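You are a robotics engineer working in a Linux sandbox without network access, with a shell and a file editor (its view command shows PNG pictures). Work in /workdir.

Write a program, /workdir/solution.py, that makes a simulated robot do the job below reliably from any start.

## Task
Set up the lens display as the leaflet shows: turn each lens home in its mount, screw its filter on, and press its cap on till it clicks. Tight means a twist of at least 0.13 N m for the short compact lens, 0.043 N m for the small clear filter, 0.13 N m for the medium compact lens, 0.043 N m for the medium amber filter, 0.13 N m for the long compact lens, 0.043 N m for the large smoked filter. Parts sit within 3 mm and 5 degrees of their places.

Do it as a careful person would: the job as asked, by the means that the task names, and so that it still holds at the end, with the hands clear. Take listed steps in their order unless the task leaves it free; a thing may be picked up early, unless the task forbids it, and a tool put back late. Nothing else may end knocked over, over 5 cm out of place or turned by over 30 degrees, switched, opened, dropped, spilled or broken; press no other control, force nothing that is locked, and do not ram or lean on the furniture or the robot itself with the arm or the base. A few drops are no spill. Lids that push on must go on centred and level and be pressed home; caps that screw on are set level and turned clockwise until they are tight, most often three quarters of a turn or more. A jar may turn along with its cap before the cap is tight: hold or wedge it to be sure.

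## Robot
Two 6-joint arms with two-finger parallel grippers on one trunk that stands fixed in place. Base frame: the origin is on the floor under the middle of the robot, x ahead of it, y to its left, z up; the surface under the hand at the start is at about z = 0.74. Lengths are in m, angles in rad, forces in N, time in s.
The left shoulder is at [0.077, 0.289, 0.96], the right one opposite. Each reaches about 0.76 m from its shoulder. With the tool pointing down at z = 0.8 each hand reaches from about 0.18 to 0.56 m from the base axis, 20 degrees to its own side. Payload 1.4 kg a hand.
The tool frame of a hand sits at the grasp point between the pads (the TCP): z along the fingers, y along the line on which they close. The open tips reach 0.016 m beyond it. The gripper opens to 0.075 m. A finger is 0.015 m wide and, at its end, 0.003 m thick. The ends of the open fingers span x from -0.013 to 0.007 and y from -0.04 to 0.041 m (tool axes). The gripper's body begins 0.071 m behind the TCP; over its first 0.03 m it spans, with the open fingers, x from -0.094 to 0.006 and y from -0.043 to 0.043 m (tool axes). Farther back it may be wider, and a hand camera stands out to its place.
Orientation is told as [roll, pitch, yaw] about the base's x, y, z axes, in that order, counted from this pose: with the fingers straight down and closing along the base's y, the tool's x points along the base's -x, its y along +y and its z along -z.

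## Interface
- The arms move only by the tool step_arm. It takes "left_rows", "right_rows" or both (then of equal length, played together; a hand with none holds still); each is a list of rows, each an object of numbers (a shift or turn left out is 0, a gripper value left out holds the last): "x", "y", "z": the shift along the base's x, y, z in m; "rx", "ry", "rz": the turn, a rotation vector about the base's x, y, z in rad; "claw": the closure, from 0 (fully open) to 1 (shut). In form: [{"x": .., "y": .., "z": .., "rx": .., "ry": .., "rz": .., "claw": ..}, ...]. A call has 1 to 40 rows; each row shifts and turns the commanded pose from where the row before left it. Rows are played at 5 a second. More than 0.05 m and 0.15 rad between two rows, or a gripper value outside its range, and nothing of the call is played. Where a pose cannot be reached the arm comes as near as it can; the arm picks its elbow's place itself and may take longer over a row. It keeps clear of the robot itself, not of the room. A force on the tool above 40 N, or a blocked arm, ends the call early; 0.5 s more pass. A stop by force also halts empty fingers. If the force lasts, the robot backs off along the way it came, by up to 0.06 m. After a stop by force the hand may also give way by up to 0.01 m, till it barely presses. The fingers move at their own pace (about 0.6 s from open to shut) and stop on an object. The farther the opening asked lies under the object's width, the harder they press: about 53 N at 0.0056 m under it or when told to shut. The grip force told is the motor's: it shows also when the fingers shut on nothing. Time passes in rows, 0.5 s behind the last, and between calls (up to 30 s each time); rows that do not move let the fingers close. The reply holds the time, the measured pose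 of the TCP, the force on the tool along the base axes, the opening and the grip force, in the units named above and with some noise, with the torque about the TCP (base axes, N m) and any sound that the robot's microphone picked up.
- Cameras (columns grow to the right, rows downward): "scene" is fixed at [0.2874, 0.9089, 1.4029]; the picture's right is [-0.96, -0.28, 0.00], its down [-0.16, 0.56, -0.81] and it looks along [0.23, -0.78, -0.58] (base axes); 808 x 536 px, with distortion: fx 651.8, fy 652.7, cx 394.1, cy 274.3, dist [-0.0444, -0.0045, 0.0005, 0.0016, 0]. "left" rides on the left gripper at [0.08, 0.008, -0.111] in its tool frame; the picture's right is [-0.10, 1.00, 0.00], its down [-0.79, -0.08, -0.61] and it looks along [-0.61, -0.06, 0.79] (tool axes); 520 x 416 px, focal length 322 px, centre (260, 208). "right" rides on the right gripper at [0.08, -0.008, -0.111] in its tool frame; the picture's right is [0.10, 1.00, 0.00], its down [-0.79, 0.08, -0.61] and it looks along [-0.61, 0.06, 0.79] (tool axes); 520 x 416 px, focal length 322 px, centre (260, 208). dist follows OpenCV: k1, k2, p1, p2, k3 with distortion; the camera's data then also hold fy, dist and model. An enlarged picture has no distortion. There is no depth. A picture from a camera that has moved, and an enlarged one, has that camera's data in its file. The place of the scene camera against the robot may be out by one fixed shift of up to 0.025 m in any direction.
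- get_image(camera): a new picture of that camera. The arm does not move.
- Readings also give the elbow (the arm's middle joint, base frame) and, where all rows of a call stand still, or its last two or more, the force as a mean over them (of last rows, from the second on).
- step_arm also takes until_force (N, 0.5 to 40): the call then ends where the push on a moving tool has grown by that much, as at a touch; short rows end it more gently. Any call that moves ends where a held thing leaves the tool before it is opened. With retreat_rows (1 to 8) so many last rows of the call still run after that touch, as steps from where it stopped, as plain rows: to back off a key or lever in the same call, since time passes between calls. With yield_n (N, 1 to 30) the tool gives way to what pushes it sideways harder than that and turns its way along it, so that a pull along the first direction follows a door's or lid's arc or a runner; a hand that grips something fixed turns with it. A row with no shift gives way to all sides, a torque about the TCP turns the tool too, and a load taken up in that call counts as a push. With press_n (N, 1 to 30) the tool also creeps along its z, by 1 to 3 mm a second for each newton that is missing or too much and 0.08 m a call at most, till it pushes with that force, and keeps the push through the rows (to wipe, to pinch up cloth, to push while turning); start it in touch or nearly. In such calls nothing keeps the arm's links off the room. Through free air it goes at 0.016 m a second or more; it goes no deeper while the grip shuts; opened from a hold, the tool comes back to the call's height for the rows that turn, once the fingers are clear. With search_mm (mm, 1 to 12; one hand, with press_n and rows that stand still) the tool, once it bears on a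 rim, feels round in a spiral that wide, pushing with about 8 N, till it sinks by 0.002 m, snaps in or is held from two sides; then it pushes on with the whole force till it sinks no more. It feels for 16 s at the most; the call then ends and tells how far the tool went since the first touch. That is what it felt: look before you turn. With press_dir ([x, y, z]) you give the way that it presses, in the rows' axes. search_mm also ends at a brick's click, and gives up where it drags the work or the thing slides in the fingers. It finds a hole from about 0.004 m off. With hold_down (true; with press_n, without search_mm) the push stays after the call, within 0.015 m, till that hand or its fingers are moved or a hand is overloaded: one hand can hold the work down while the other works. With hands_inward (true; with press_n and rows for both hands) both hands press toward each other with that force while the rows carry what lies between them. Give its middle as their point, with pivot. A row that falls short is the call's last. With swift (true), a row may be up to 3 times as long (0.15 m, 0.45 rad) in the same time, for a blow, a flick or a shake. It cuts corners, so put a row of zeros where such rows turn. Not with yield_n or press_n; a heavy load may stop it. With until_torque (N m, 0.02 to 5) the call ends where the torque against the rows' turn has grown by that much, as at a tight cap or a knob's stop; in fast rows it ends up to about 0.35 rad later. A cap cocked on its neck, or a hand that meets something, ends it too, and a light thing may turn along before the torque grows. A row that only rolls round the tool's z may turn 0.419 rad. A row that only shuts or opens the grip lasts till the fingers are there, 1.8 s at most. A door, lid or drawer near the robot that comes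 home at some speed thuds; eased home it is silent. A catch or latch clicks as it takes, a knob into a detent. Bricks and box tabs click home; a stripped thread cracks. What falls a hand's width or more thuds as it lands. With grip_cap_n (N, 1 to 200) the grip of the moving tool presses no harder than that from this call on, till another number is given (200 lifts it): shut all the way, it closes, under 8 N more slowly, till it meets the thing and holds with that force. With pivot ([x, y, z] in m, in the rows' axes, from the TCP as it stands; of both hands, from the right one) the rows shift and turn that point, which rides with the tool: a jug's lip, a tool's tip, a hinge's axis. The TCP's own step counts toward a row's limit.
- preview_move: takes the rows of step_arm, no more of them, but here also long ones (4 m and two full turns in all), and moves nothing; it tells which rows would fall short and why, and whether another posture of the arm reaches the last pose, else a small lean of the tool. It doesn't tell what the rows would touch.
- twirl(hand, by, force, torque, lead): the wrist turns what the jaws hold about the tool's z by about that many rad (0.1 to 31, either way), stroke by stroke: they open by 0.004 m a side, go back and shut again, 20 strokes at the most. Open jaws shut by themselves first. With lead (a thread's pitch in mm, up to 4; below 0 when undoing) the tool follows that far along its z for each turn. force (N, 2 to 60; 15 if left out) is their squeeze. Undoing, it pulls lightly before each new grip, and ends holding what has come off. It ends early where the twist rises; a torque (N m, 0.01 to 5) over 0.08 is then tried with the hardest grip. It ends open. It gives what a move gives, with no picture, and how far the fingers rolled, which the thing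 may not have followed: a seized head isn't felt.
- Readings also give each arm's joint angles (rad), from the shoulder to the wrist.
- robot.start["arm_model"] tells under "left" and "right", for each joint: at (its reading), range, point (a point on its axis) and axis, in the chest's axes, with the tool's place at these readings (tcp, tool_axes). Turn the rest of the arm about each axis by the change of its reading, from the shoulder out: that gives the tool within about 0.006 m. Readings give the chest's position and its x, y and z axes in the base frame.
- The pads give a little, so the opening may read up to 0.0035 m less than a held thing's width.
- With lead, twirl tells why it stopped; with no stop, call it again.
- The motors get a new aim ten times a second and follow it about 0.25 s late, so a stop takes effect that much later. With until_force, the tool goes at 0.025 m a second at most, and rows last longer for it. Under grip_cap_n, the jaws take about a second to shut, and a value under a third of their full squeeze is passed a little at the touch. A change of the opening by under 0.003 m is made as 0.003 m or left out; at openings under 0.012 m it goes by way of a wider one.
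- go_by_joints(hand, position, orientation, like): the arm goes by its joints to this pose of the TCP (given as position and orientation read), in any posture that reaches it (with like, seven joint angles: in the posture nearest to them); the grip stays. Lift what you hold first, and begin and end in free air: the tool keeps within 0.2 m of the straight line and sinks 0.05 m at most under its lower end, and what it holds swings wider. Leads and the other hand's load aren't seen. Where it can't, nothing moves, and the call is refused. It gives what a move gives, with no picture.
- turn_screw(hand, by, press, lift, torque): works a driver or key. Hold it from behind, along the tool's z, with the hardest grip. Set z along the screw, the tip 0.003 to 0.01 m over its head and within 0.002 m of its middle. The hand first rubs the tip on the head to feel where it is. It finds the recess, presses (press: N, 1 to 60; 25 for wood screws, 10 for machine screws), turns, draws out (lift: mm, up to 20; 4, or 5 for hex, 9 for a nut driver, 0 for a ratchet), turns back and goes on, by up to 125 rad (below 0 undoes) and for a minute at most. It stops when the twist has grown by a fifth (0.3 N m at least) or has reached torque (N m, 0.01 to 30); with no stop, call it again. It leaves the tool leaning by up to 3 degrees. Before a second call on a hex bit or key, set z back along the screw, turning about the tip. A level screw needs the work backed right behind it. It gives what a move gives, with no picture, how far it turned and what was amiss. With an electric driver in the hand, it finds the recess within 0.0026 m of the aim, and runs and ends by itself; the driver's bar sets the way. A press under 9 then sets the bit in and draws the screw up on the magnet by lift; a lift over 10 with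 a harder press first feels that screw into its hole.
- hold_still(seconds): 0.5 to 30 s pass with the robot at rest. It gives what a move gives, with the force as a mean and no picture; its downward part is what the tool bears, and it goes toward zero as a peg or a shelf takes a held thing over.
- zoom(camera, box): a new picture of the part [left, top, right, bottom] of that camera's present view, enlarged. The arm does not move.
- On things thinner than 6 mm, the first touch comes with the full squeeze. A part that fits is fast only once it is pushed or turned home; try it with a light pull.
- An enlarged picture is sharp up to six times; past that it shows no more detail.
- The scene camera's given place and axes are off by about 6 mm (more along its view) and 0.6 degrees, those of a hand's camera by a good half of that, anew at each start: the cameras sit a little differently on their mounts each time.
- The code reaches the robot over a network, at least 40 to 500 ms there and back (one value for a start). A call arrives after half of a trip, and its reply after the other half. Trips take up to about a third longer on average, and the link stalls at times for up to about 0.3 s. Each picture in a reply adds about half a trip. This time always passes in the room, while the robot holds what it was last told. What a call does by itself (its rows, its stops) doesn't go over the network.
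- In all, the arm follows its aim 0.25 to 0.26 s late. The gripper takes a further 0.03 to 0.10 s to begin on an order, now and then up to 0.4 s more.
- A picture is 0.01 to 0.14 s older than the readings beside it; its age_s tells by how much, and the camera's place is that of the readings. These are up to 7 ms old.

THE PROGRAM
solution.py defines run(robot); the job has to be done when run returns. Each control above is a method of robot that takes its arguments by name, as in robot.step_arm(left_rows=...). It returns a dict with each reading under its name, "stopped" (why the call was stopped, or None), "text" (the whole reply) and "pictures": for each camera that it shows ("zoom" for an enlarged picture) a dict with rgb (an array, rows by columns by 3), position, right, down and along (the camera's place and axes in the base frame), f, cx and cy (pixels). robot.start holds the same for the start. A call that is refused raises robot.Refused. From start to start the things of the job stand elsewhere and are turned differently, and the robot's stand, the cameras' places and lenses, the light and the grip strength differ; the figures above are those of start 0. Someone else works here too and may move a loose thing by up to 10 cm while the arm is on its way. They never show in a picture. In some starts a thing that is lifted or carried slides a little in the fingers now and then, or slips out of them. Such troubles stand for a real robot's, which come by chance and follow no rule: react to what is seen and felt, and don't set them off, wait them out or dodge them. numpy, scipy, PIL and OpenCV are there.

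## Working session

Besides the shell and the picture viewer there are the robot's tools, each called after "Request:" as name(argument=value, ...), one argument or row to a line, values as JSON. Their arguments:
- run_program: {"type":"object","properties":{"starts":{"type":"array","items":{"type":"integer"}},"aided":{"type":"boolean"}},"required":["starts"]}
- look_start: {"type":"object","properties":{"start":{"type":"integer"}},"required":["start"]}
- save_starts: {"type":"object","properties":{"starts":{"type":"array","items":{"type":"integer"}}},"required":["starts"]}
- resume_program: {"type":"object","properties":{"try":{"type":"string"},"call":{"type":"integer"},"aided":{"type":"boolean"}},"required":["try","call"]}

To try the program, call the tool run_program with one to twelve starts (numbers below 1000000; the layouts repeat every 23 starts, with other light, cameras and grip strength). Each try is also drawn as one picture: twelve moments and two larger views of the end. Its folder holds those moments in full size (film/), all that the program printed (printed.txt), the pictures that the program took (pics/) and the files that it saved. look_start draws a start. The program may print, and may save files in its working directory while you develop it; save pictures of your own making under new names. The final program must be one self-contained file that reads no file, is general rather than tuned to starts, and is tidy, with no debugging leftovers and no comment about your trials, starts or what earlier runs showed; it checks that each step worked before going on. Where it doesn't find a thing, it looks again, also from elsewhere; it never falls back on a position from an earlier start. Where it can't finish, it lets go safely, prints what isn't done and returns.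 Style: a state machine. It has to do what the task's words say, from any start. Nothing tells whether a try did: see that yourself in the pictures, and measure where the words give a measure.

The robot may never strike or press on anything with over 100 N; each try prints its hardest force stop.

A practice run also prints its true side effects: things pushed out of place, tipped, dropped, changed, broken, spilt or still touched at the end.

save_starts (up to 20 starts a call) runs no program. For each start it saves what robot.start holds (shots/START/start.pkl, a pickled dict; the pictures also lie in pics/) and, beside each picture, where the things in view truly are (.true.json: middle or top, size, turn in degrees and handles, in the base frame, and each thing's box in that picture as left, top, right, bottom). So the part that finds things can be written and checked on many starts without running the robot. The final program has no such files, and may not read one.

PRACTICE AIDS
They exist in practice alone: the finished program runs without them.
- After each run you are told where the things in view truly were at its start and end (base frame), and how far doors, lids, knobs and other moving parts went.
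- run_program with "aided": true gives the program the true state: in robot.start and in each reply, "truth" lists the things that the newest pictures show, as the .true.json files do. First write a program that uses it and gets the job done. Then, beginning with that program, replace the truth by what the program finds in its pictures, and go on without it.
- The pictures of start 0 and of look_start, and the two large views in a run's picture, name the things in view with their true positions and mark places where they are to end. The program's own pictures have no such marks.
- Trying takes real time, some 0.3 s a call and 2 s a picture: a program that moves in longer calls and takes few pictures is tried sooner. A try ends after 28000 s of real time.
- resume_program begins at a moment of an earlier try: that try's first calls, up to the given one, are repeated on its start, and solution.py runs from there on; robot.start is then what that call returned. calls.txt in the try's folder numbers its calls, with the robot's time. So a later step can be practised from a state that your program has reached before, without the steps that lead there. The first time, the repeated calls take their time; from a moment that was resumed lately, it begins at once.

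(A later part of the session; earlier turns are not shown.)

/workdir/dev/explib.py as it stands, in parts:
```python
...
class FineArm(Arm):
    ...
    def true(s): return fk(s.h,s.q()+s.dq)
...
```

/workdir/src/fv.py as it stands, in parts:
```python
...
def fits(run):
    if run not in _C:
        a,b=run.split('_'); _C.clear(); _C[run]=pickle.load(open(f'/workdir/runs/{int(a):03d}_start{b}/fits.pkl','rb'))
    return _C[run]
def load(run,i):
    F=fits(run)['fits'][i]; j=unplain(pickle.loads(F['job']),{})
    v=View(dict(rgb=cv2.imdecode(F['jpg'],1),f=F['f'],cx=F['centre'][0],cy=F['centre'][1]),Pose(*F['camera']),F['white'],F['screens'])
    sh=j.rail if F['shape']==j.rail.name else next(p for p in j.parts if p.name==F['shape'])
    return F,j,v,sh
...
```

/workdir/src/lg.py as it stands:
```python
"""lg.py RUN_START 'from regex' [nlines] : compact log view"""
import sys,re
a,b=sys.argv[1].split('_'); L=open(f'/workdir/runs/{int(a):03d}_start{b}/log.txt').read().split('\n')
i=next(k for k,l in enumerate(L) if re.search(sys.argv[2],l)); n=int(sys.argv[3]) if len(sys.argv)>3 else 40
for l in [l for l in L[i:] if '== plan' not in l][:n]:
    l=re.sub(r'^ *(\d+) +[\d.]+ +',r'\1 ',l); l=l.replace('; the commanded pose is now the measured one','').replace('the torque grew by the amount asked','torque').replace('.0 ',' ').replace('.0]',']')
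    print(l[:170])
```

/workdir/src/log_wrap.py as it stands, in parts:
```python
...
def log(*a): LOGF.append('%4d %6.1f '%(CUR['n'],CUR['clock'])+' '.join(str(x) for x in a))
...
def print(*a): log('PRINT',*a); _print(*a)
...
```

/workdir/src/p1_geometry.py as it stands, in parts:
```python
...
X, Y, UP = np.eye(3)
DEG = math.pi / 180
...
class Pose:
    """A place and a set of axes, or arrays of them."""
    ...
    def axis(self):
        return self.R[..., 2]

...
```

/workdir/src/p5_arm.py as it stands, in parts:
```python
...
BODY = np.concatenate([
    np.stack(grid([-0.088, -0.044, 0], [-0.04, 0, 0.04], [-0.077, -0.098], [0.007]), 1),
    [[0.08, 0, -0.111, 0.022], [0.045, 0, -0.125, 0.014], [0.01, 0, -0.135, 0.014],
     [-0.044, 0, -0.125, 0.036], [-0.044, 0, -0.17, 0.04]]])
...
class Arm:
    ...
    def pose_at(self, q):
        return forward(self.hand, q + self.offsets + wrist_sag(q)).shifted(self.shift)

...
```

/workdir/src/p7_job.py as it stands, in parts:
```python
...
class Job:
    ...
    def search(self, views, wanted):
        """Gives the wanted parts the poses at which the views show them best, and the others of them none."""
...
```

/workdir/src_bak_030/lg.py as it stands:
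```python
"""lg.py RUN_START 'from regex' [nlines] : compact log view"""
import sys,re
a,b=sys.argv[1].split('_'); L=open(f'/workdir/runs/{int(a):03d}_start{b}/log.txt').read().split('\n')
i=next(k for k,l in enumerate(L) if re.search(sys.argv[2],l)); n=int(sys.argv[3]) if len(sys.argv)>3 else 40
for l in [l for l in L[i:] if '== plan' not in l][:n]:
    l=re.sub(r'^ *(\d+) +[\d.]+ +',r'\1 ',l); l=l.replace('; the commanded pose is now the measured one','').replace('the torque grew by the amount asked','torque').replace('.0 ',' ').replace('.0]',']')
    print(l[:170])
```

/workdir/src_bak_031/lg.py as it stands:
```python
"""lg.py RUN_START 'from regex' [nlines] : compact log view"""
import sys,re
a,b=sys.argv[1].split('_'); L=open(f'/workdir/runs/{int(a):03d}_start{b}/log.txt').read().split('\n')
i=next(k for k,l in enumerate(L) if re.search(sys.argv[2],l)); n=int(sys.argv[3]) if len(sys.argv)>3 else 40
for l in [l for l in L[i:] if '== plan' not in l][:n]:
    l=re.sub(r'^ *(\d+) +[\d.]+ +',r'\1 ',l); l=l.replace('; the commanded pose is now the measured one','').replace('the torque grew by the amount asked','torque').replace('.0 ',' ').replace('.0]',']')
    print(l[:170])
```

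View /workdir/v/a.png

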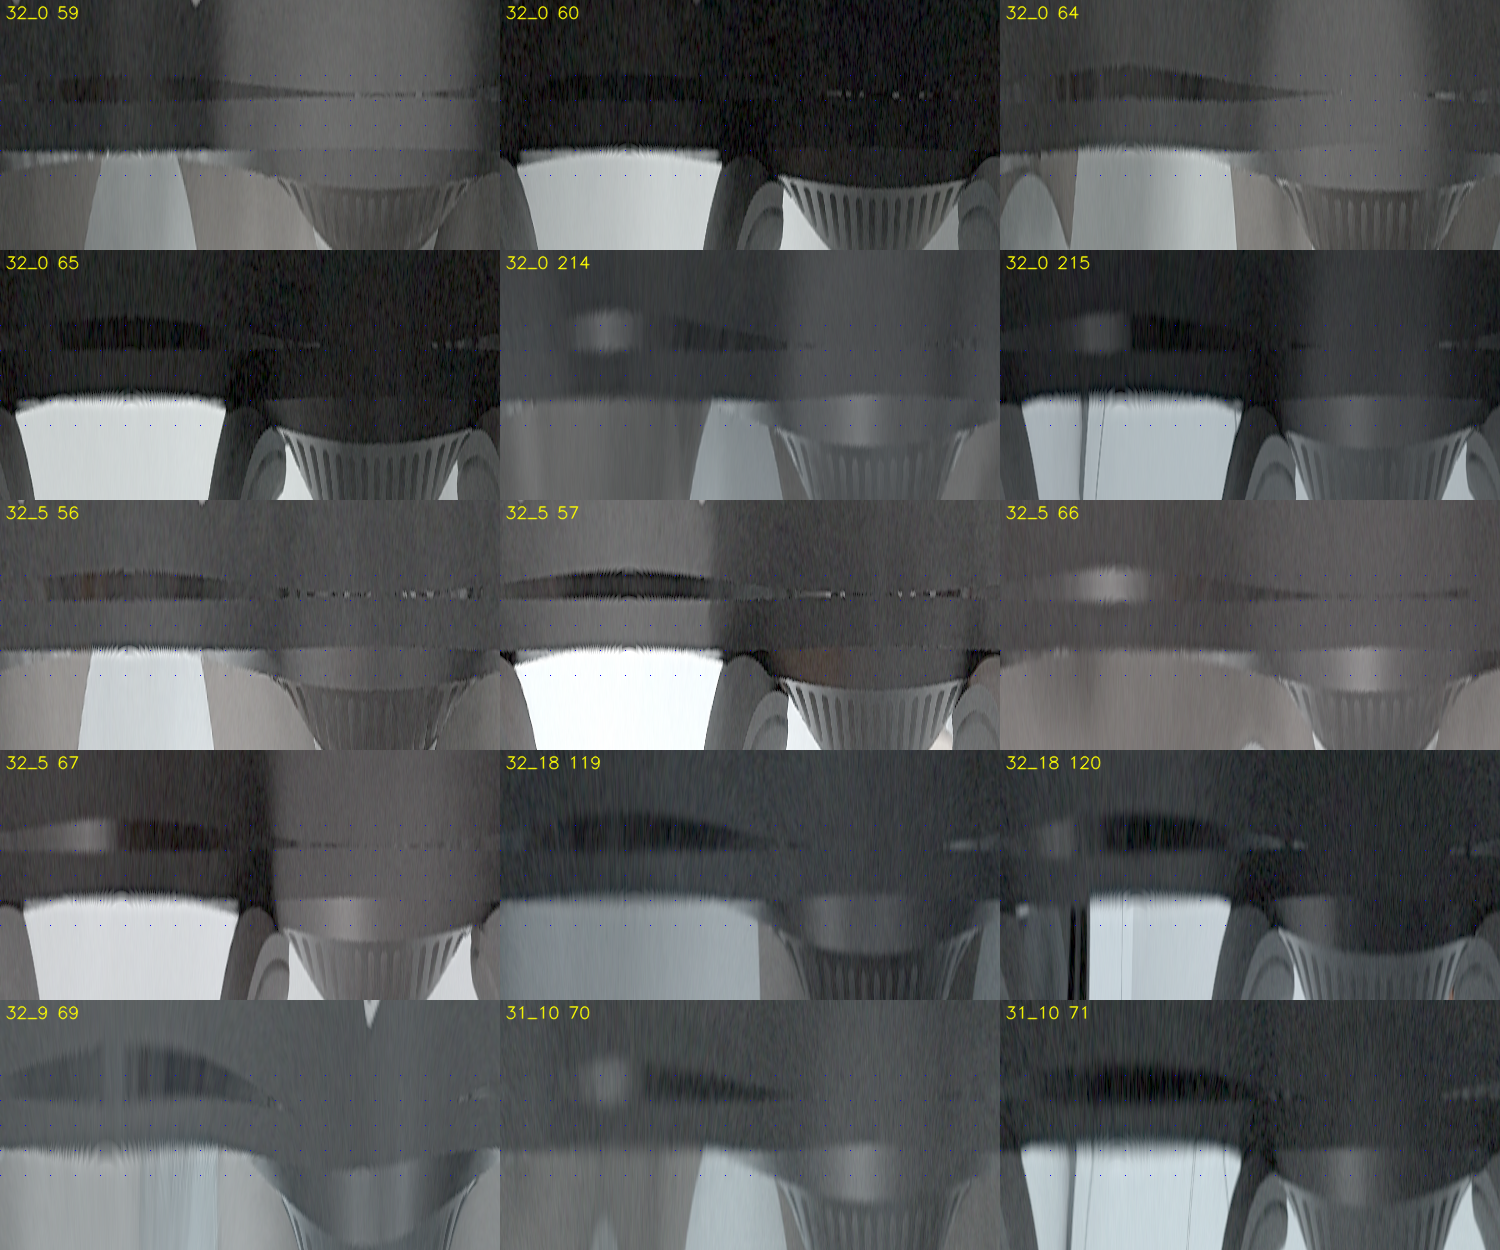

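```bash
cd /workdir/src; cat > t23.py <<'E'
import re,glob,sys,numpy as np
np.set_printoptions(precision=1,suppress=True,linewidth=200)
rows=[]
for d in sorted(glob.glob('/workdir/runs/%03d_start*'%int(sys.argv[1]))):
    L=[l for l in open(d+'/log.txt') if 'still moving' not in l]; st=None
    for i,l in enumerate(L):
        m=re.search(r'== (\w+) \w+ (\w+)',l)
        if m: st=m.groups()
        m=re.search(r'grip \[(.*?)\] (\S+) moved \[(.*?)\]',l)
        if m:
            s=re.search(r'settle \[(.*?)\] -> \[(.*?)\].*calls (\d+)',L[i-1])
            if s: rows.append((d[-7:],l.split()[0],st,np.array(m[3].split(),float),np.array(s[1].split(),float),np.array(s[2].split(),float),int(s[3])))
for k in (('pick','cap'),('pick','filter'),('pick','lens'),('tighten','filter'),('tighten','lens')):
    A=np.array([r[3] for r in rows if r[2]==k]); print(k,len(A),A.mean(0),A.std(0),'|z|>1.5:',(abs(A[:,2])>1.5).mean().round(2),'>3:',(abs(A[:,2])>3).mean().round(2))
for r in rows:
    if abs(r[3][2])>2.5: print(*r)
E
python t23.py 32
```

```text
('pick', 'cap') 36 [ 0.4  0.2 -0.3] [1.3 0.9 1.4] |z|>1.5: 0.11 >3: 0.03
('pick', 'filter') 25 [ 0.3  0.1 -0.5] [1.6 0.8 1.3] |z|>1.5: 0.2 >3: 0.04
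('pick', 'lens') 43 [ 0.1 -0.1 -0.4] [0.9 0.9 1.1] |z|>1.5: 0.14 >3: 0.05
('tighten', 'filter') 182 [ 0.3 -0.6  0.2] [1.1 1.1 1.5] |z|>1.5: 0.27 >3: 0.05
('tighten', 'lens') 46 [ 0.2 -0.2 -0.8] [1.2 1.1 1.5] |z|>1.5: 0.35 >3: 0.13
_start0 579 ('pick', 'lens') [-1.7 -1.7 -3.3] [-0.8  4.7  5.1] [ 1.6 -0.3  2.1] 14
_start0 621 ('pick', 'lens') [-0.9 -0.3 -4.7] [-0.7  1.   3.3] [ 1.   0.1 -0.2] 2
_start0 1130 ('tighten', 'filter') [-1.   1.2  2.7] [ 0.5  0.7 -2.3] [ 0.2 -0.5 -0.6] 1
_start1 726 ('tighten', 'lens') [ 0.  -0.5 -3.1] [-0.1 -2.9  8.6] [-0.8  0.6 -0. ] 6
_start1 834 ('tighten', 'filter') [1.2 2.7 2.8] [-0.5 -0.6 -3. ] [0.4 0.1 0.1] 3
_start1 909 ('tighten', 'filter') [0.2 2.3 5. ] [-1.   2.5  1.7] [-0.8  2.   0.3] 21
_start1 1062 ('tighten', 'filter') [ 0.6 -0.1  2.6] [-2.9 -1.3  6.7] [0.7 0.8 0.1] 8
_start1 1129 ('tighten', 'filter') [ 0.1 -0.9 -5.1] [-1.9  0.8  1.1] [-0.6 -0.3 -0.1] 1
_start1 1280 ('tighten', 'filter') [ 0.6 -0.7  2.8] [-0.1 -2.1  8.8] [-0.4  0.9  0.3] 4
start14 1257 ('tighten', 'filter') [1.7 0.2 2.9] [-1.7 -0.9 -3.4] [ 0.2  0.2 -0.5] 3
start14 1661 ('pick', 'cap') [-1.5  2.4 -6.4] [ 1.8 -1.3  4.9] [-0.9 -0.4 -0.5] 7
start18 355 ('tighten', 'lens') [-1.7 -0.  -2.6] [-2.6 -1.1  6.5] [ 0.2 -1.1  0. ] 3
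start18 982 ('tighten', 'lens') [-0.2 -0.2 -3.3] [-4.1  0.   5.5] [-0.8  0.4 -0.3] 3
start18 1236 ('tighten', 'filter') [ 0.8 -0.5  3.4] [ 0.1 -0.3 -4.6] [ 0.3  0.2 -0.4] 2
start18 1394 ('tighten', 'filter') [-1.9 -0.5 -4.1] [-6.5  1.7  4. ] [-0.  -1.4 -0.3] 2
_start6 275 ('tighten', 'lens') [ 2.4 -1.2 -2.7] [ 1.2 -0.6  7.5] [-1.   0.5 -0.6] 2
_start6 669 ('pick', 'filter') [-1.   1.1 -4.5] [-1.1 -0.6  5.1] [ 0.7 -0.7  0.6] 2
_start6 721 ('tighten', 'filter') [ 1.1 -0.6 -2.7] [ 0.1 -0.5  7.5] [-0.3 -0.2 -0.8] 2
_start6 766 ('tighten', 'filter') [ 1.6 -1.6  2.9] [-2.2 -0.9 -4.4] [0.1 0.1 0.4] 4
_start6 899 ('tighten', 'filter') [ 1.5 -1.1  3.2] [-0.9  1.7  1. ] [ 0.2 -0.1  0.5] 2
_start8 323 ('tighten', 'lens') [-1.5 -2.1 -3.6] [-1.3  1.2  0.5] [ 0.5  0.7 -0.1] 11
_start8 432 ('tighten', 'lens') [ 1.7  0.  -3.6] [-0.5 -0.5  1.1] [-0.1 -0.2  0. ] 3
_start8 735 ('tighten', 'filter') [ 2.5 -1.3  3.5] [-0.3  0.9  2. ] [ 0.5 -0.9 -0.2] 12
_start8 746 ('tighten', 'filter') [-2.7 -1.3 -5.5] [0.1 0.6 2.6] [ 0.1 -1.2  0.2] 5
_start8 849 ('tighten', 'filter') [ 1.5 -0.9  3. ] [-0.2  0.8  1.3] [ 0.6 -0.5 -0.3] 2
_start8 929 ('tighten', 'filter') [ 0.6 -0.1 -4.4] [-0.1 -2.6  8.1] [0.3 0.2 0.4] 2
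_start8 1100 ('tighten', 'filter') [ 0.7 -2.1  2.6] [-0.8  0.7 -3.4] [-0.7  0.6  0.7] 2
_start8 1107 ('tighten', 'filter') [ 1.4 -0.3  2.8] [-0.2 -0.4 -1.9] [ 0.5  0.4 -0. ] 1
_start9 262 ('tighten', 'lens') [-1.5  0.6 -2.7] [ 1.1 -0.8  8.8] [-0.4 -0.2 -0.2] 2
_start9 375 ('tighten', 'lens') [-1.   0.2 -3.2] [ 2.3 -0.2  9.6] [-0.   1.2 -0.8] 2
_start9 622 ('tighten', 'lens') [ 0.5 -1.  -3.8] [-0.6  0.8  1.5] [ 0.1  0.  -0.2] 1
_start9 799 ('pick', 'filter') [ 0.8  2.7 -2.7] [-0.1  0.2  4.9] [-0.6  1.3 -0. ] 9
_start9 1015 ('tighten', 'filter') [2.4 1.5 3.6] [-1.4 -2.7  7.5] [ 0.6 -0.9  0.2] 7
_start9 1256 ('pick', 'cap') [-2.3  1.9 -2.6] [-2.4  0.5  2.9] [ 0.1  0.7 -0.8] 3
```

```bash
cd /workdir/src; cat > t24.py <<'E'
import pickle,glob,sys,numpy as np
np.set_printoptions(precision=2,suppress=True,linewidth=200)
R={}
for d in sorted(glob.glob('/workdir/runs/032_start*')):
    T=[t for t in pickle.load(open(d+'/fits.pkl','rb'))['trace'] if t['pos'] is not None]
    for i,t in enumerate(T[:-5]):
        if t['call']!='hold_still' and all(u['call']=='hold_still' for u in T[i+1:i+5]):
            P=np.array([u['pos'] for u in T[i:i+5]])*1000
            R.setdefault(t['call'],[]).append([*np.linalg.norm(np.diff(P,axis=0),axis=1),T[i+1]['clock']-t['clock'],T[i+2]['clock']-T[i+1]['clock']])
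for k,v in R.items():
    v=np.array(v); print(k,len(v)); print(np.percentile(v,[50,75,90,97,100],axis=0))
E
python t24.py
```

```text
go_by_joints 366
[[ 0.14  0.1   0.1   0.1   1.5   1.5 ]
 [ 0.2   0.14  0.14  0.14  1.6   1.6 ]
 [ 0.36  0.22  0.17  0.22  1.6   1.6 ]
 [ 1.23  0.32  0.33  0.37  1.7   1.7 ]
 [21.06  2.65  2.46  4.62  1.7   1.8 ]]
step_arm 392
[[ 0.24  0.14  0.14  0.14  1.5   1.5 ]
 [ 0.51  0.17  0.17  0.14  1.6   1.6 ]
 [ 1.33  0.22  0.22  0.22  1.6   1.6 ]
 [ 3.62  0.37  0.35  0.38  1.7   1.7 ]
 [15.29 63.62 32.54  1.94  1.7   1.8 ]]
```

```bash
cd /workdir/src; cat > t25.py <<'E'
import pickle,glob,sys,numpy as np,math
np.set_printoptions(precision=2,suppress=True,linewidth=200)
D=np.pi/180
for d in sorted(glob.glob('/workdir/runs/032_start*')):
    L=pickle.load(open(d+'/fits.pkl','rb'))['leads']
    for h in ('left','right'):
        R=[(b,q,a) for n,hh,b,q,a,e in L if hh==h]
        if len(R)<20: continue
        b,q,a=map(np.array,zip(*R)); mv=(q-b)/D; lead=(a-q)/D
        s=''
        for j in (0,1,2,3,4):
            p,m=lead[mv[:,j]>0.1,j],lead[mv[:,j]<-0.1,j]
            s+='  q%d +%.2f(%.2f) %.2f(%.2f)'%(j+1,np.median(p) if len(p) else np.nan,p.std() if len(p) else np.nan,np.median(m) if len(m) else np.nan,m.std() if len(m) else np.nan)
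        print(d[-7:],h[0],len(R),s)
E
python t25.py 2>/dev/null; python lg.py 32_14 '== find long lens' 130 | grep -v "still moving" | cut -c1-170 | head -75
```

```text
_start0 l 270   q1 +0.05(0.27) -0.08(0.17)  q2 +0.65(0.70) -0.50(1.51)  q3 +0.20(0.49) -0.21(0.55)  q4 +0.31(0.66) -0.21(0.85)  q5 +0.25(0.35) -0.16(0.32)
_start0 r 58   q1 +0.06(0.06) -0.08(0.06)  q2 +0.53(0.67) -0.51(0.27)  q3 +-0.09(0.40) -0.23(0.29)  q4 +0.00(0.28) -0.13(0.27)  q5 +0.21(0.06) -0.21(0.15)
_start1 l 114   q1 +0.08(0.09) -0.07(0.08)  q2 +0.60(0.59) -0.50(0.67)  q3 +0.01(0.40) -0.29(0.45)  q4 +0.15(0.40) -0.23(0.34)  q5 +0.28(0.18) -0.22(0.23)
_start1 r 152   q1 +0.04(0.13) -0.11(0.13)  q2 +0.47(0.67) -0.87(0.43)  q3 +0.25(0.72) -0.08(0.69)  q4 +0.07(0.68) -0.37(0.63)  q5 +0.25(0.22) -0.13(0.18)
start14 l 404   q1 +0.12(0.39) -0.10(0.22)  q2 +1.44(0.94) 0.83(1.55)  q3 +0.81(0.74) 0.00(0.82)  q4 +-0.27(1.24) -0.54(1.06)  q5 +0.29(0.68) -0.23(0.85)
start18 l 229   q1 +0.09(0.11) -0.10(0.09)  q2 +0.59(0.78) -0.64(0.99)  q3 +0.17(1.10) -0.17(1.19)  q4 +0.03(1.01) -0.32(0.85)  q5 +0.28(0.26) -0.24(0.28)
start18 r 57   q1 +0.08(0.08) -0.05(0.09)  q2 +0.59(0.33) -0.50(0.37)  q3 +0.06(0.39) -0.16(0.33)  q4 +-0.02(0.43) -0.23(0.35)  q5 +0.26(0.27) -0.15(0.31)
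_start5 l 77   q1 +0.09(0.14) -0.14(0.09)  q2 +0.59(0.28) -0.69(0.27)  q3 +0.21(0.43) -0.32(0.36)  q4 +0.16(0.29) -0.27(0.32)  q5 +0.22(0.16) -0.23(0.17)
_start5 r 28   q1 +0.04(0.06) -0.02(0.08)  q2 +0.78(0.08) -0.72(0.22)  q3 +-0.03(0.39) -0.23(0.49)  q4 +0.25(0.55) -0.25(0.33)  q5 +0.25(0.07) -0.15(0.19)
_start6 l 145   q1 +0.09(0.08) -0.10(0.15)  q2 +0.67(0.46) -0.76(0.47)  q3 +0.09(0.55) -0.45(0.41)  q4 +0.13(0.38) -0.26(0.39)  q5 +0.22(0.15) -0.33(0.26)
_start8 l 195   q1 +0.06(0.11) -0.08(0.11)  q2 +0.62(0.40) -0.60(0.56)  q3 +0.05(0.50) -0.41(0.57)  q4 +0.23(0.42) -0.12(0.35)  q5 +0.22(0.13) -0.19(0.21)
_start8 r 30   q1 +0.12(0.08) -0.30(0.14)  q2 +0.63(0.16) -0.53(0.47)  q3 +0.21(0.30) -0.10(0.36)  q4 +0.17(0.30) -0.37(0.23)  q5 +0.26(0.20) -0.28(0.32)
_start9 l 143   q1 +0.09(0.10) -0.09(0.14)  q2 +0.55(0.46) -0.59(0.56)  q3 +0.16(0.56) -0.27(0.59)  q4 +0.14(0.51) -0.27(0.38)  q5 +0.28(0.31) -0.23(0.23)
_start9 r 26   q1 +0.09(0.17) -0.10(0.04)  q2 +0.59(0.55) -1.03(0.17)  q3 +0.38(0.31) 0.26(0.26)  q4 +0.27(0.43) -0.21(0.52)  q5 +0.23(0.14) -0.23(0.14)
527 == find long lens left [636.5 232.6 767.2] true [652 249 769] tilt 90 yaw -147.0
537 search#31 long lens [659 249.6 767.1][0.83 0.56 0.02] true [652 249 769] tilt 90 yaw -147.0
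537 move left lean 120 cost 6.7 [467.6 207.6 769][0.7 0.7 0. ] spots 88
537 == pick long lens left [659 249.6 767.1] true [652 249 769] tilt 90 yaw -147.0
547 match#32 long lens  OK 0.76 136 d [-2.3 5 0.7] tilt 1.7
548 settle [-1.5 -1 0.4] -> [-1.5 -1 0.4] rot 0.2 calls 0
557 match#33 long lens  OK 0.81 125 d [-0.6 -0.8 0.5] tilt 0.3
559 settle [0.7 0 3.6] -> [1.2 -0 1.8] rot 0.2 calls 2
560 grip [57.6] 30 moved [-0.1 -0.2 -0.9]
561 == set_down long lens left [655.9 254.1 769.4] true [646 250 804] tilt 91 yaw -4.0
571 match#34 long lens held OK 0.75 89 d [0.5 1.3 0.1] tilt 1.7
575 lower [-1.1 0.6 -3.6] rot 0.2 calls 3 true [434 179 769] tilt 90 yaw -46.0
578 move left lean 50 cost 5.5 [360 -100 818][0. 0. 1.] spots 78
578 == pick long lens left [438.9 180.6 768.2] true [436 177 769] tilt 90 yaw -45.0
588 match#35 long lens  OK 0.90 178 d [0 -2.2 -3.7] tilt 0.7
589 settle [-0.7 1.3 -2.2] -> [-0.7 1.3 -2.2] rot 0.4 calls 0
598 match#36 long lens  OK 0.80 155 d [-1 -3 0.7] tilt 0.4
628 PRINT long lens: the hand does not get to its place
628 == recover long lens left [438.1 175.2 765.3] true [436 177 769] tilt 90 yaw -45.0
631 == find long lens left [438.1 175.2 765.3] true [436 177 769] tilt 90 yaw -45.0
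640 search#37 long lens [443.7 175 765.9][0.69 0.72 0.02] true [436 177 769] tilt 90 yaw -45.0
640 move left lean 50 cost 5 [360 -100 818][0. 0. 1.] spots 78
640 == pick long lens left [443.7 175 765.9] true [436 177 769] tilt 90 yaw -45.0
650 match#38 long lens  OK 0.91 178 d [-4.3 3.4 -1.4] tilt 0.6
651 settle [-1.2 1.6 -1.8] -> [-1.2 1.6 -1.8] rot 0.4 calls 0
660 match#39 long lens  OK 0.77 135 d [0.1 -4.5 -0.3] tilt 1.3
690 PRINT long lens: the hand does not get to its place
690 == recover long lens left [438.8 174.5 765] true [436 176 769] tilt 90 yaw -45.0
693 == find long lens left [438.8 174.5 765] true [436 176 769] tilt 90 yaw -45.0
700 search#40 long lens [444.1 174 765.6][0.69 0.72 0.02] true [436 176 769] tilt 90 yaw -45.0
700 move left lean 50 cost 5 [360 -100 818][0. 0. 1.] spots 78
700 == pick long lens left [444.1 174 765.6] true [436 176 769] tilt 90 yaw -45.0
710 match#41 long lens  OK 0.92 180 d [-4.1 3.2 -1.7] tilt 1.1
711 settle [0.3 0.5 0.9] -> [0.3 0.5 0.9] rot 0.5 calls 0
720 match#42 long lens  OK 0.77 148 d [-0.8 -2.6 0.4] tilt 0.4
750 PRINT long lens: the hand does not get to its place
750 == recover long lens left [438.8 174.9 765.1] true [436 176 769] tilt 90 yaw -45.0
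753 == find long lens left [438.8 174.9 765.1] true [436 176 769] tilt 90 yaw -45.0
756 search#43 long lens [443.8 174.3 765.9][0.7  0.72 0.02] true [436 176 769] tilt 90 yaw -45.0
756 move left lean 50 cost 5 [360 -100 818][0. 0. 1.] spots 78
756 == pick long lens left [443.8 174.3 765.9] true [436 176 769] tilt 90 yaw -45.0
766 match#44 long lens  OK 0.90 175 d [-3.8 3 -2.2] tilt 0.8
767 settle [0.4 0.5 1] -> [0.4 0.5 1] rot 0.3 calls 0
776 match#45 long lens  OK 0.77 145 d [-0.9 -2.6 0.8] tilt 0.4
806 PRINT long lens: the hand does not get to its place
806 == recover long lens left [438.8 175 765.1] true [436 176 769] tilt 90 yaw -45.0
809 == find long lens left [438.8 175 765.1] true [436 176 769] tilt 90 yaw -45.0
812 search#46 long lens [443.9 174.1 765.9][0.69 0.72 0.02] true [436 176 769] tilt 90 yaw -45.0
812 move left lean 50 cost 4.9 [360 -100 818][0. 0. 1.] spots 78
812 == pick long lens left [443.9 174.1 765.9] true [436 176 769] tilt 90 yaw -45.0
822 match#47 long lens  OK 0.90 175 d [-3.9 3.3 -2.1] tilt 0.9
823 settle [-0.1 0.1 0.3] -> [-0.1 0.1 0.3] rot 0.4 calls 0
832 match#48 long lens  OK 0.75 144 d [-0.7 -2.9 0.3] tilt 0.8
862 PRINT long lens: the hand does not get to its place
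862 == recover long lens left [438.9 174.8 765.1] true [436 176 769] tilt 90 yaw -45.0
865 == find long lens left [438.9 174.8 765.1] true [436 176 769] tilt 90 yaw -45.0
875 search#49 long lens [443.9 173.9 766][0.69 0.72 0.02] true [436 176 769] tilt 90 yaw -45.0
875 move left lean 50 cost 5 [360 -100 818][0. 0. 1.] spots 78
875 == pick long lens left [443.9 173.9 766] true [436 176 769] tilt 90 yaw -45.0
885 match#50 long lens  OK 0.91 178 d [-3.9 3.4 -1.9] tilt 0.8
886 settle [-0.2 1 -0.8] -> [-0.2 1 -0.8] rot 0.4 calls 0
```

```bash
cd /workdir/src; python - <<'E'
import pickle,numpy as np
np.set_printoptions(precision=1,suppress=True,linewidth=200)
D=pickle.load(open('/workdir/runs/032_start14/fits.pkl','rb'))
for n,h,b,q,a,e in D['leads']:
    if 598<n<612: print(n,e*1000,(a-q)*57.3,q*57.3)
for t in D['trace']:
    if 598<t['n']<606: print(t['F'],t['pos'],t['ori'])
for st,lo,hi in ((0,470,560),):
    print([l for l in open('/workdir/runs/032_start0/log.txt') if 'PRINT' in l][:3])
E
python fv.py 32_14:35,36,37; python lg.py 32_14 '== find medium lens' 30 | grep -v "still moving" | cut -c1-170 | head -12; ls ../runs/032_start14 ../runs/032_start14/film
```

```text
599 [4.5 5.5 9.4] [ 1.7  2.1  0.9 -1.4 -2.4 -0.8] [-1.4 64.6 70.5 64.6 48.  28.6]
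600 [3.6 5.2 9.3] [ 1.9  2.9  1.5 -2.2 -2.7 -0.8] [-1.3 64.8 70.3 65.  48.  28.1]
601 [3.7 5.2 9.1] [ 1.9  3.   1.8 -2.2 -2.8 -0.8] [-1.3 64.7 70.4 64.8 48.  28.2]
602 [3.4 5.3 8.6] [ 1.9  3.2  1.4 -1.7 -2.8 -0.8] [-1.3 64.5 70.9 64.3 48.  28.2]
603 [3.6 5.3 8.7] [ 1.9  3.1  1.6 -2.  -2.8 -0.8] [-1.3 64.6 70.7 64.5 48.  28.2]
604 [3.3 5.3 8.7] [ 1.9  3.1  1.7 -2.  -2.9 -0.8] [-1.3 64.6 70.7 64.5 48.1 28.2]
605 [3.2 5.3 8.5] [ 1.9  3.3  1.3 -1.6 -2.9 -0.8] [-1.3 64.4 71.  64.2 48.1 28.2]
606 [4.  2.3 9.2] [ 1.5  2.8  0.5 -2.4 -2.5 -0.9] [-1.  64.9 70.1 64.8 47.7 28.2]
607 [3.8 2.3 9.3] [ 1.5  2.9  1.  -2.2 -2.6 -0.8] [-0.9 64.8 70.1 64.9 47.8 28.2]
608 [3.7 2.4 9.1] [ 1.5  2.9  1.5 -2.1 -2.6 -0.8] [-1.  64.9 70.2 64.8 47.8 28.2]
609 [3.7 2.5 8.9] [ 1.6  2.9  1.9 -2.  -2.6 -0.9] [-1.  64.8 70.3 64.7 47.8 28.3]
610 [3.7 2.3 9.1] [ 1.5  3.   1.8 -1.9 -2.6 -0.9] [-0.9 64.7 70.4 64.6 47.8 28.3]
611 [3.5 2.4 9.1] [ 1.5  3.   1.9 -2.  -2.6 -0.9] [-0.9 64.7 70.4 64.6 47.8 28.3]
[1.8, 5.3, 8.2] [0.4388, 0.1821, 0.7824] [-0.511, 0.639, 0.483]
[-0.6, 5.0, 8.9] [0.4379, 0.1819, 0.7824] [-0.513, 0.642, 0.476]
[2.3, 5.0, 12.7] [0.438, 0.1819, 0.7822] [-0.513, 0.64, 0.476]
[1.0, 6.3, 12.3] [0.4377, 0.182, 0.7816] [-0.515, 0.637, 0.476]
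[1.0, 4.9, 11.4] [0.4379, 0.182, 0.7818] [-0.515, 0.637, 0.475]
[0.9, 5.9, 11.5] [0.4376, 0.182, 0.7818] [-0.513, 0.637, 0.475]
[1.2, 7.3, 11.8] [0.4375, 0.182, 0.7815] [-0.515, 0.634, 0.474]
[' 502  630.6 PRINT long lens: the hand does not get to its place\n', '1413 1881.3 PRINT medium cap: it does not go into its seat\n', '1636 2111.5 PRINT medium cap: it does not go into its seat\n']
297 == find medium lens left [784.1 388.5 760.3] true [767 374 767] tilt 0 yaw -167.0
299 sync moved [2.6 1.1 -0.3] lead [-0.4  1.3 -1.3 -0.1 -0.6 -0.6] [-0.3  0.9 -0.7  0.1 -0.4 -0.4]
307 search#11 medium lens [771.7 381 766][ 0.01 -0.01  1.  ] true [767 374 767] tilt 0 yaw -167.0
317 search#12 medium lens [771.7 376.6 766.7][ 0.01 -0.01  1.  ] true [767 374 767] tilt 0 yaw -167.0
317 PRINT medium lens: no arm can take it where it is
317 == recover medium lens left [771.7 376.6 766.7] true [767 374 767] tilt 0 yaw -167.0
320 == find medium lens left [771.7 376.6 766.7] true [767 374 767] tilt 0 yaw -167.0
330 search#13 medium lens [772.4 376.8 766.3][ 0.01 -0.    1.  ] true [767 374 767] tilt 0 yaw -167.0
340 search#14 medium lens [771.6 377.7 766.2][ 0.02 -0.    1.  ] true [767 374 767] tilt 0 yaw -167.0
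340 PRINT medium lens: no arm can take it where it is
340 == recover medium lens left [771.6 377.7 766.2] true [767 374 767] tilt 0 yaw -167.0
343 == find medium lens left [771.6 377.7 766.2] true [767 374 767] tilt 0 yaw -167.0
../runs/032_start14:
calls.txt
film
film.png
fits.pkl
log.txt
pics
printed.txt
solution.py
survey.pkl

../runs/032_start14/film:
00_0s.png
01_44s.png
02_89s.png
03_173s.png
04_263s.png
05_404s.png
06_650s.png
07_804s.png
08_988s.png
09_1223s.png
10_1509s.png
11_1809s.png
```

View /workdir/v/a.png

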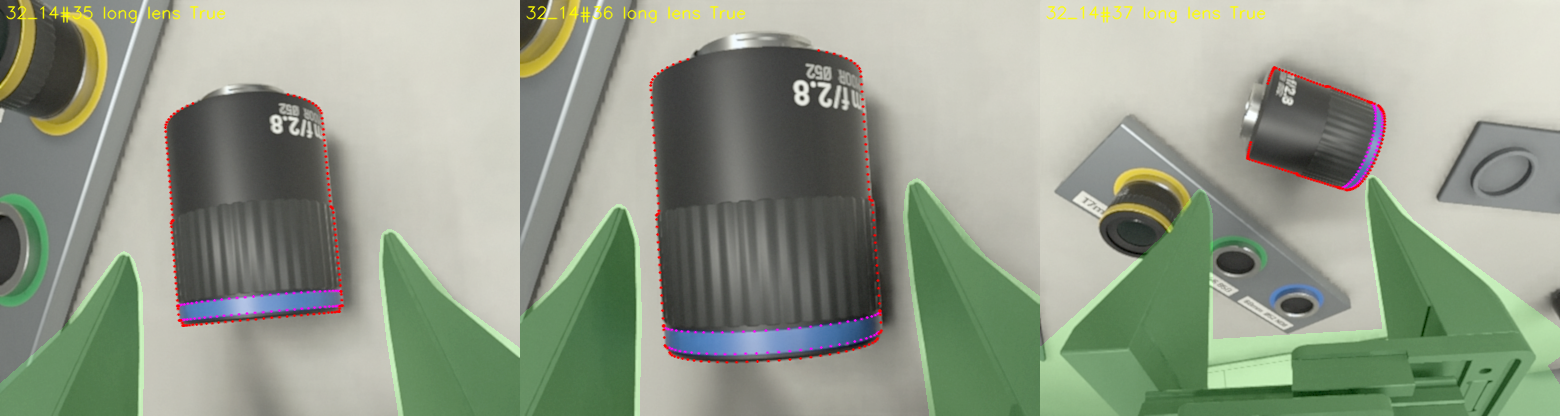

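```bash
cd /workdir/src; python - <<'E'
import json,glob
for s in range(23):
    T={}
    for f in glob.glob(f'/workdir/shots/{s}/pics/*.true.json'):
        d=json.load(open(f))
        for t in (d if isinstance(d,list) else d.get('things',d)): T[t['name']]=t
    import math
    print(s,'  '.join('%s (%.2f %.2f) %s r%.2f'%(n[:3],*T[n]['centre'][:2],'U' if T[n]['tilt']<30 else 'L',math.hypot(T[n]['centre'][0]-.06,T[n]['centre'][1]-.3)) for n in ('short compact lens','medium compact lens','long compact lens') if n in T), 'hold',T.get('lens holder',{}).get('centre',[0,0])[:2])
E
head -30 ../runs/032_start14/log.txt | grep -v "still moving" | cut -c1-160; cat t12.py
```

```text
0 sho (0.51 0.23) U r0.46  med (0.60 0.13) U r0.57  lon (0.75 0.51) L r0.72 hold [0.535, 0.42]
1 sho (0.40 0.32) U r0.34  med (0.69 0.48) L r0.65  lon (0.64 0.27) L r0.58 hold [0.591, 0.331]
2 sho (0.65 0.40) U r0.60  med (0.45 0.46) U r0.43  lon (0.64 0.28) L r0.58 hold [0.535, 0.42]
3 sho (0.62 0.02) U r0.63  med (0.53 0.29) L r0.47  lon (0.65 0.24) L r0.59 hold [0, 0]
4 sho (0.60 0.06) U r0.59  med (0.65 0.33) L r0.59  lon (0.59 0.47) L r0.56 hold [0, 0]
5 sho (0.44 0.40) U r0.39  med (0.63 0.17) U r0.58  lon (0.67 0.57) L r0.67 hold [0, 0]
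6 sho (0.59 0.53) U r0.58  med (0.63 0.37) U r0.57  lon (0.39 0.29) L r0.33 hold [0.517, 0.434]
7 sho (0.68 0.31) U r0.62  med (0.36 0.34) U r0.30  lon (0.59 0.22) L r0.54 hold [0.535, 0.42]
8 sho (0.69 0.04) U r0.68  med (0.57 0.39) U r0.51  lon (0.64 0.17) L r0.60 hold [0.585, 0.27]
9 sho (0.48 0.41) U r0.43  med (0.66 0.30) U r0.60  lon (0.67 0.44) L r0.63 hold [0.516, 0.375]
10 sho (0.44 0.52) U r0.43  med (0.67 0.30) U r0.61  lon (0.55 0.31) L r0.49 hold [0.535, 0.42]
11 sho (0.32 0.38) U r0.28  med (0.64 0.07) U r0.62  lon (0.61 0.43) L r0.56 hold [0.535, 0.47]
12 sho (0.35 0.19) U r0.32  med (0.70 0.38) U r0.64  lon (0.59 0.27) L r0.53 hold [0.535, 0.42]
13 sho (0.58 0.16) U r0.53  med (0.34 0.27) L r0.28  lon (0.38 0.48) L r0.37 hold [0.455, 0.417]
14 sho (0.46 0.40) U r0.41  med (0.77 0.37) U r0.71  lon (0.65 0.25) L r0.59 hold [0.585, 0.37]
15 sho (0.69 0.42) U r0.64  med (0.60 0.35) U r0.54  lon (0.68 0.51) L r0.66 hold [0.535, 0.42]
16 sho (0.57 0.27) U r0.52  med (0.35 0.24) U r0.30  lon (0.66 0.47) L r0.62 hold [0, 0]
17 sho (0.43 0.20) U r0.38  med (0.64 0.19) U r0.59  lon (0.64 0.30) L r0.58 hold [0.535, 0.37]
18 sho (0.65 0.19) U r0.60  med (0.37 0.20) U r0.32  lon (0.74 0.27) L r0.68 hold [0.535, 0.37]
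19 sho (0.67 0.28) U r0.61  med (0.43 0.42) U r0.39  lon (0.56 0.25) L r0.50 hold [0.535, 0.42]
20 sho (0.71 0.40) U r0.66  med (0.34 0.28) U r0.28  lon (0.39 0.49) L r0.38 hold [0.535, 0.37]
21 sho (0.60 0.16) U r0.56  med (0.68 0.53) U r0.66  lon (0.79 0.49) L r0.75 hold [0.535, 0.47]
22 sho (0.58 0.48) U r0.55  med (0.44 0.46) U r0.41  lon (0.41 0.19) L r0.36 hold [0.568, 0.286]
   0    0.0 == survey   
  86   67.6 == calibrate  right 
from dv import *
B=pickle.load(open('bed.pkl','rb')); st=pickle.load(open('../shots/0/start.pkl','rb'))
def boxd(t,P):
    R=turn(UP,t['yaw']*DEG); b=np.abs((P-t['centre'])@R)[:,:2]-np.array(t['size'][:2])/2; return length(np.maximum(b,0))
def bed(s):
    P,T=B[s]; rail,parts=make_things(); rail.pose=Pose(*P['rail']); rail.colours=('yellow','green','blue')
    if s==0: pass
    for p in parts: p.pose=Pose(*P[p.name])
    G=np.stack(grid(np.arange(0.28,0.6,0.05),np.arange(-0.25,0.6,0.05),[TABLE]),1)
    d=np.min([boxd(T[n],G) for n in ('lens holder','filter board','lens display rail') if n in T]+[p.distance(G+UP*0.02) for p in parts[:3]],0)
    return rail,parts,G[d>0.06]
if __name__=='__main__':
  arms=[Arm(FakeRobot(st),h) for h in SIDE]
  for s in range(23):
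    rail,parts,spots=bed(s); out=[]; t0=time.time()
    for p in parts:
        o=''
        for k in range(12):
            m=plan_move(arms,p,spots,[rail]+parts)
            if m is None or (m.cost>9 and not upright(p.pose) and length((p.middle-SHOULDER['left'])[:2])>0.6):
                try: t,w=plan_roll(arms[0],p,[rail]+parts)
                except Trouble: o+='NONE'; break
                p.pose=p.pose.shifted(w/2); o+='~%d'%round(math.acos(-t.axis[2])/DEG); continue
            o+='%s%d(%.1f)'%(m.arm.hand[0],round(math.acos(-m.grip.axis[2])/DEG*np.sign(1e-6-m.grip.R[2,0])),m.cost)
            if m.place is None: break
            p.pose=m.place
        p.pose=p.seat(); p.seated=True
        if isinstance(p,Filter) and 0:
            a,g=plan_stroke(arms,p,[rail]+parts); o+='|%s%d:%d'%(a.hand[0],round(math.acos(-g.axis[0,2])/DEG),5*len(g.p)-5)
        out.append(o)
    print(s,' '.join(out[:3]),'%d %.0fs'%(len(spots),time.time()-t0))
```

View /workdir/runs/032_start14/film/00_0s.png

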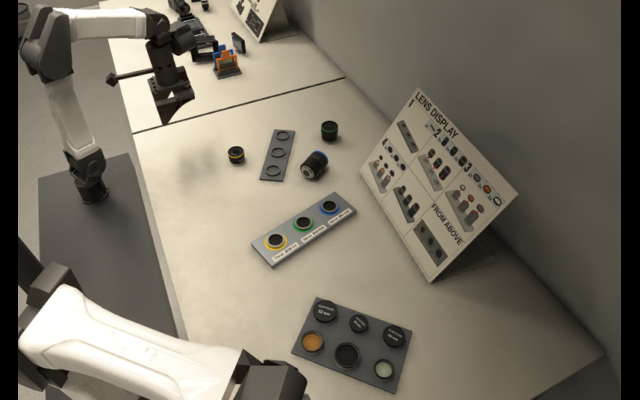

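```bash
cd /workdir/src; cat dv.py | head -20; time python t12.py
```

```text
import sys,pickle,glob,json,time
sys.path.append('/workdir'); sys.path.append('/workdir/dev')
from mont import mont
for f in sorted(glob.glob('/workdir/src/p[0-9]_*.py')): exec(compile(open(f).read(),f,'exec'))
np.set_printoptions(precision=4,suppress=True,linewidth=200)
NAMES={'short lens':'short compact lens','medium lens':'medium compact lens','long lens':'long compact lens','clear filter':'small clear filter','amber filter':'medium amber filter','smoked filter':'large smoked filter','small cap':'small pinch cap','medium cap':'medium pinch cap','large cap':'large pinch cap','lens display rail':'lens display rail'}
def readpose(r,h):
    o=r[h+'_orientation']; return Pose(r[h+'_position'],turn(UP,o[2])@turn(Y,o[1])@turn(X,o[0])@FINGERS_DOWN)
def loadrun(run):
    L=pickle.load(open(f'/workdir/runs/{run}/log.pkl','rb')); T={}; W={}
    for l in L:
        for t in l.get('truth') or []: T.setdefault(t['name'],t)
        k,p=list(l['pictures'].items())[0]; h=l.get('hand'); l['pic']=p
        if k!='zoom' or not h: W.setdefault(h,white_of(p['rgb']))
        if h and 'read' in l:
            l['tool']=readpose(l['read'],h); l['gap']=l['read'][h+'_finger_gap']; l['view']=View(p,camera_of(p),W[h],[l['tool']@s for s in Fingers(l['gap']).screens(0.004)])
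        else: l['view']=View(p,camera_of(p),W.get(h,white_of(p['rgb'])))
    return L,T
def draw(view,items,z=1.0,gamma=0.6,others=(),blind=False):
    im=cv2.LUT(view.rgb[...,::-1].copy(),((np.arange(256)/255)**gamma*255).astype(np.uint8))
0 l4(0.0) l24(0.5) ~60~55~55~50l50(5.4)l16(0.2) 40 2s
1 l44(2.1) l130(8.1)l50(4.6)l28(0.5) l110(5.3)l50(3.1)l12(0.1) 62 13s
2 l32(0.7) l0(0.0) l110(5.6)l50(2.8)l4(0.0) 35 4s
3 r40(1.3) l90(5.5)l50(3.6)l0(0.0) l120(5.3)l50(3.1)l8(0.0) 58 13s
4 l28(1.0) l-40(3.8)l0(0.0) l90(4.8)l50(2.7)l8(0.0) 65 10s
5 l0(0.0) l28(0.6) ~55l130(8.1)l50(2.8)l4(0.0) 36 4s
6 l44(1.6) l28(0.5) l-50(3.7)l24(0.4) 35 1s
7 l36(0.9) l0(0.0) l90(5.5)l50(2.7)l0(0.0) 38 6s
8 l48(7.4)l28(0.5) l16(0.2) l-50(3.1)l4(0.0) 60 4s
9 l0(0.0) l32(0.7) l-40(4.5)l32(0.6) 47 2s
10 l28(0.5) l36(1.1) l-50(3.1)l0(0.0) 38 2s
11 l4(0.0) l36(1.3) l120(5.1)l50(2.8)l4(0.0) 27 3s
12 l28(0.8) l44(1.3) l80(4.7)l50(2.7)l0(0.0) 36 5s
13 l20(0.2) l-40(4.5)l4(0.0) l50(3.0)l12(0.1) 29 3s
14 l4(0.0) l56(9.9)l20(0.3) l120(6.2)l50(4.0)l36(0.8) 58 5s
15 l40(1.7) l20(0.3) l-110(7.1)l50(3.4)l20(0.3) 46 6s
16 l16(0.2) l8(0.1) l-40(3.8)l28(0.5) 51 1s
17 l0(0.0) l32(0.6) l120(5.4)l50(3.5)l28(0.6) 40 3s
18 l32(0.7) l16(0.2) ~55~50l-110(8.1)l50(3.9)l36(0.8) 64 4s
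19 l36(0.9) l0(0.0) l100(4.9)l50(2.9)l0(0.0) 36 4s
20 l44(2.1) l4(0.0) l-50(3.1)l0(0.0) 31 3s
21 l24(0.6) l44(1.9) ~70~65~60~50l-40(4.9)l4(0.0) 40 2s
22 l20(0.3) l0(0.0) r-50(3.3)l0(0.0) 30 2s
real	1m41.715s
user	1m39.235s
sys	0m2.620s
```

```bash
cd /workdir/src; cat > t26.py <<'E'
from t_rel2 import *
F,j,v,sh=load('32_14',36); a=j.arm; T=F['truth']
print(T['lens holder'],T['lens display rail'],T['short compact lens'])
fit=Pose(*F['fit']); print('fit',fit.p*1000,fit.axis*100,'middle',(fit@(UP*-0.039))*1000)
D=pickle.load(open('/workdir/runs/032_start14/fits.pkl','rb'))
q=[q for n,h,b,q,a_,e in D['leads'] if n==608][0]
tool=a.pose_at(q); print('tool',tool.p*1000,'tilt',math.acos(-tool.axis[2])/DEG,'y axis',tool.R[:,1]*100)
sh_=np.array(T['long compact lens']['centre'])-fit@(UP*-0.039)
print((tool@BODY[:,:3]+sh_)*1000-np.outer(BODY[:,3],UP)*1000)
E
python t26.py; ls ../runs/032_start14/pics | sed -n 150,160p
```

```text
{'name': 'lens holder', 'centre': [0.585, 0.37, 0.747], 'size': [0.24, 0.072, 0.015], 'yaw': -122.0, 'tilt': 0, 'foot_top_z': [0.74, 0.755]} {'name': 'lens display rail', 'centre': [0.54, 0.056, 0.752], 'size': [0.29, 0.094, 0.024], 'yaw': 15.0, 'tilt': 0, 'foot_top_z': [0.74, 0.764]} {'name': 'short compact lens', 'centre': [0.449, 0.042, 0.778], 'size': [0.05, 0.05, 0.04], 'yaw': -59.0, 'tilt': 0, 'foot_top_z': [0.758, 0.798]}
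fit [ 465.5  203.   765.3] [70.3 71.2 -0.2] middle [ 438.1  175.2  765.3]
tool [ 441.5  180.4  779.1] tilt 44.89503881010026 y axis [-63.8  64.5 -42.1]
[[ 546.4  240.1  797.3]
 [ 550.8  254.2  812.2]
 [ 520.8  265.9  780.5]
 [ 525.3  280.   795.4]
 [ 495.3  291.6  763.6]
 [ 499.8  305.8  778.5]
 [ 513.8  224.1  822.3]
 [ 518.2  238.3  837.1]
 [ 488.3  249.9  805.4]
 [ 492.7  264.   820.3]
 [ 462.7  275.7  788.5]
 [ 467.2  289.8  803.4]
 [ 481.2  208.2  847.2]
 [ 485.7  222.3  862. ]
 [ 455.7  234.   830.3]
 [ 460.2  248.1  845.2]
 [ 430.2  259.7  813.5]
 [ 434.6  273.9  828.3]
 [ 403.7  227.8  884.7]
 [ 432.6  250.   882.8]
 [ 460.6  269.4  870.1]
 [ 498.5  282.2  810.4]
 [ 508.   312.5  838.3]]
1147_zoom.png
1149_zoom.json
1149_zoom.png
1151_zoom.json
1151_zoom.png
115_right.json
115_right.png
1181_zoom.json
1181_zoom.png
1184_zoom.json
1184_zoom.png
```

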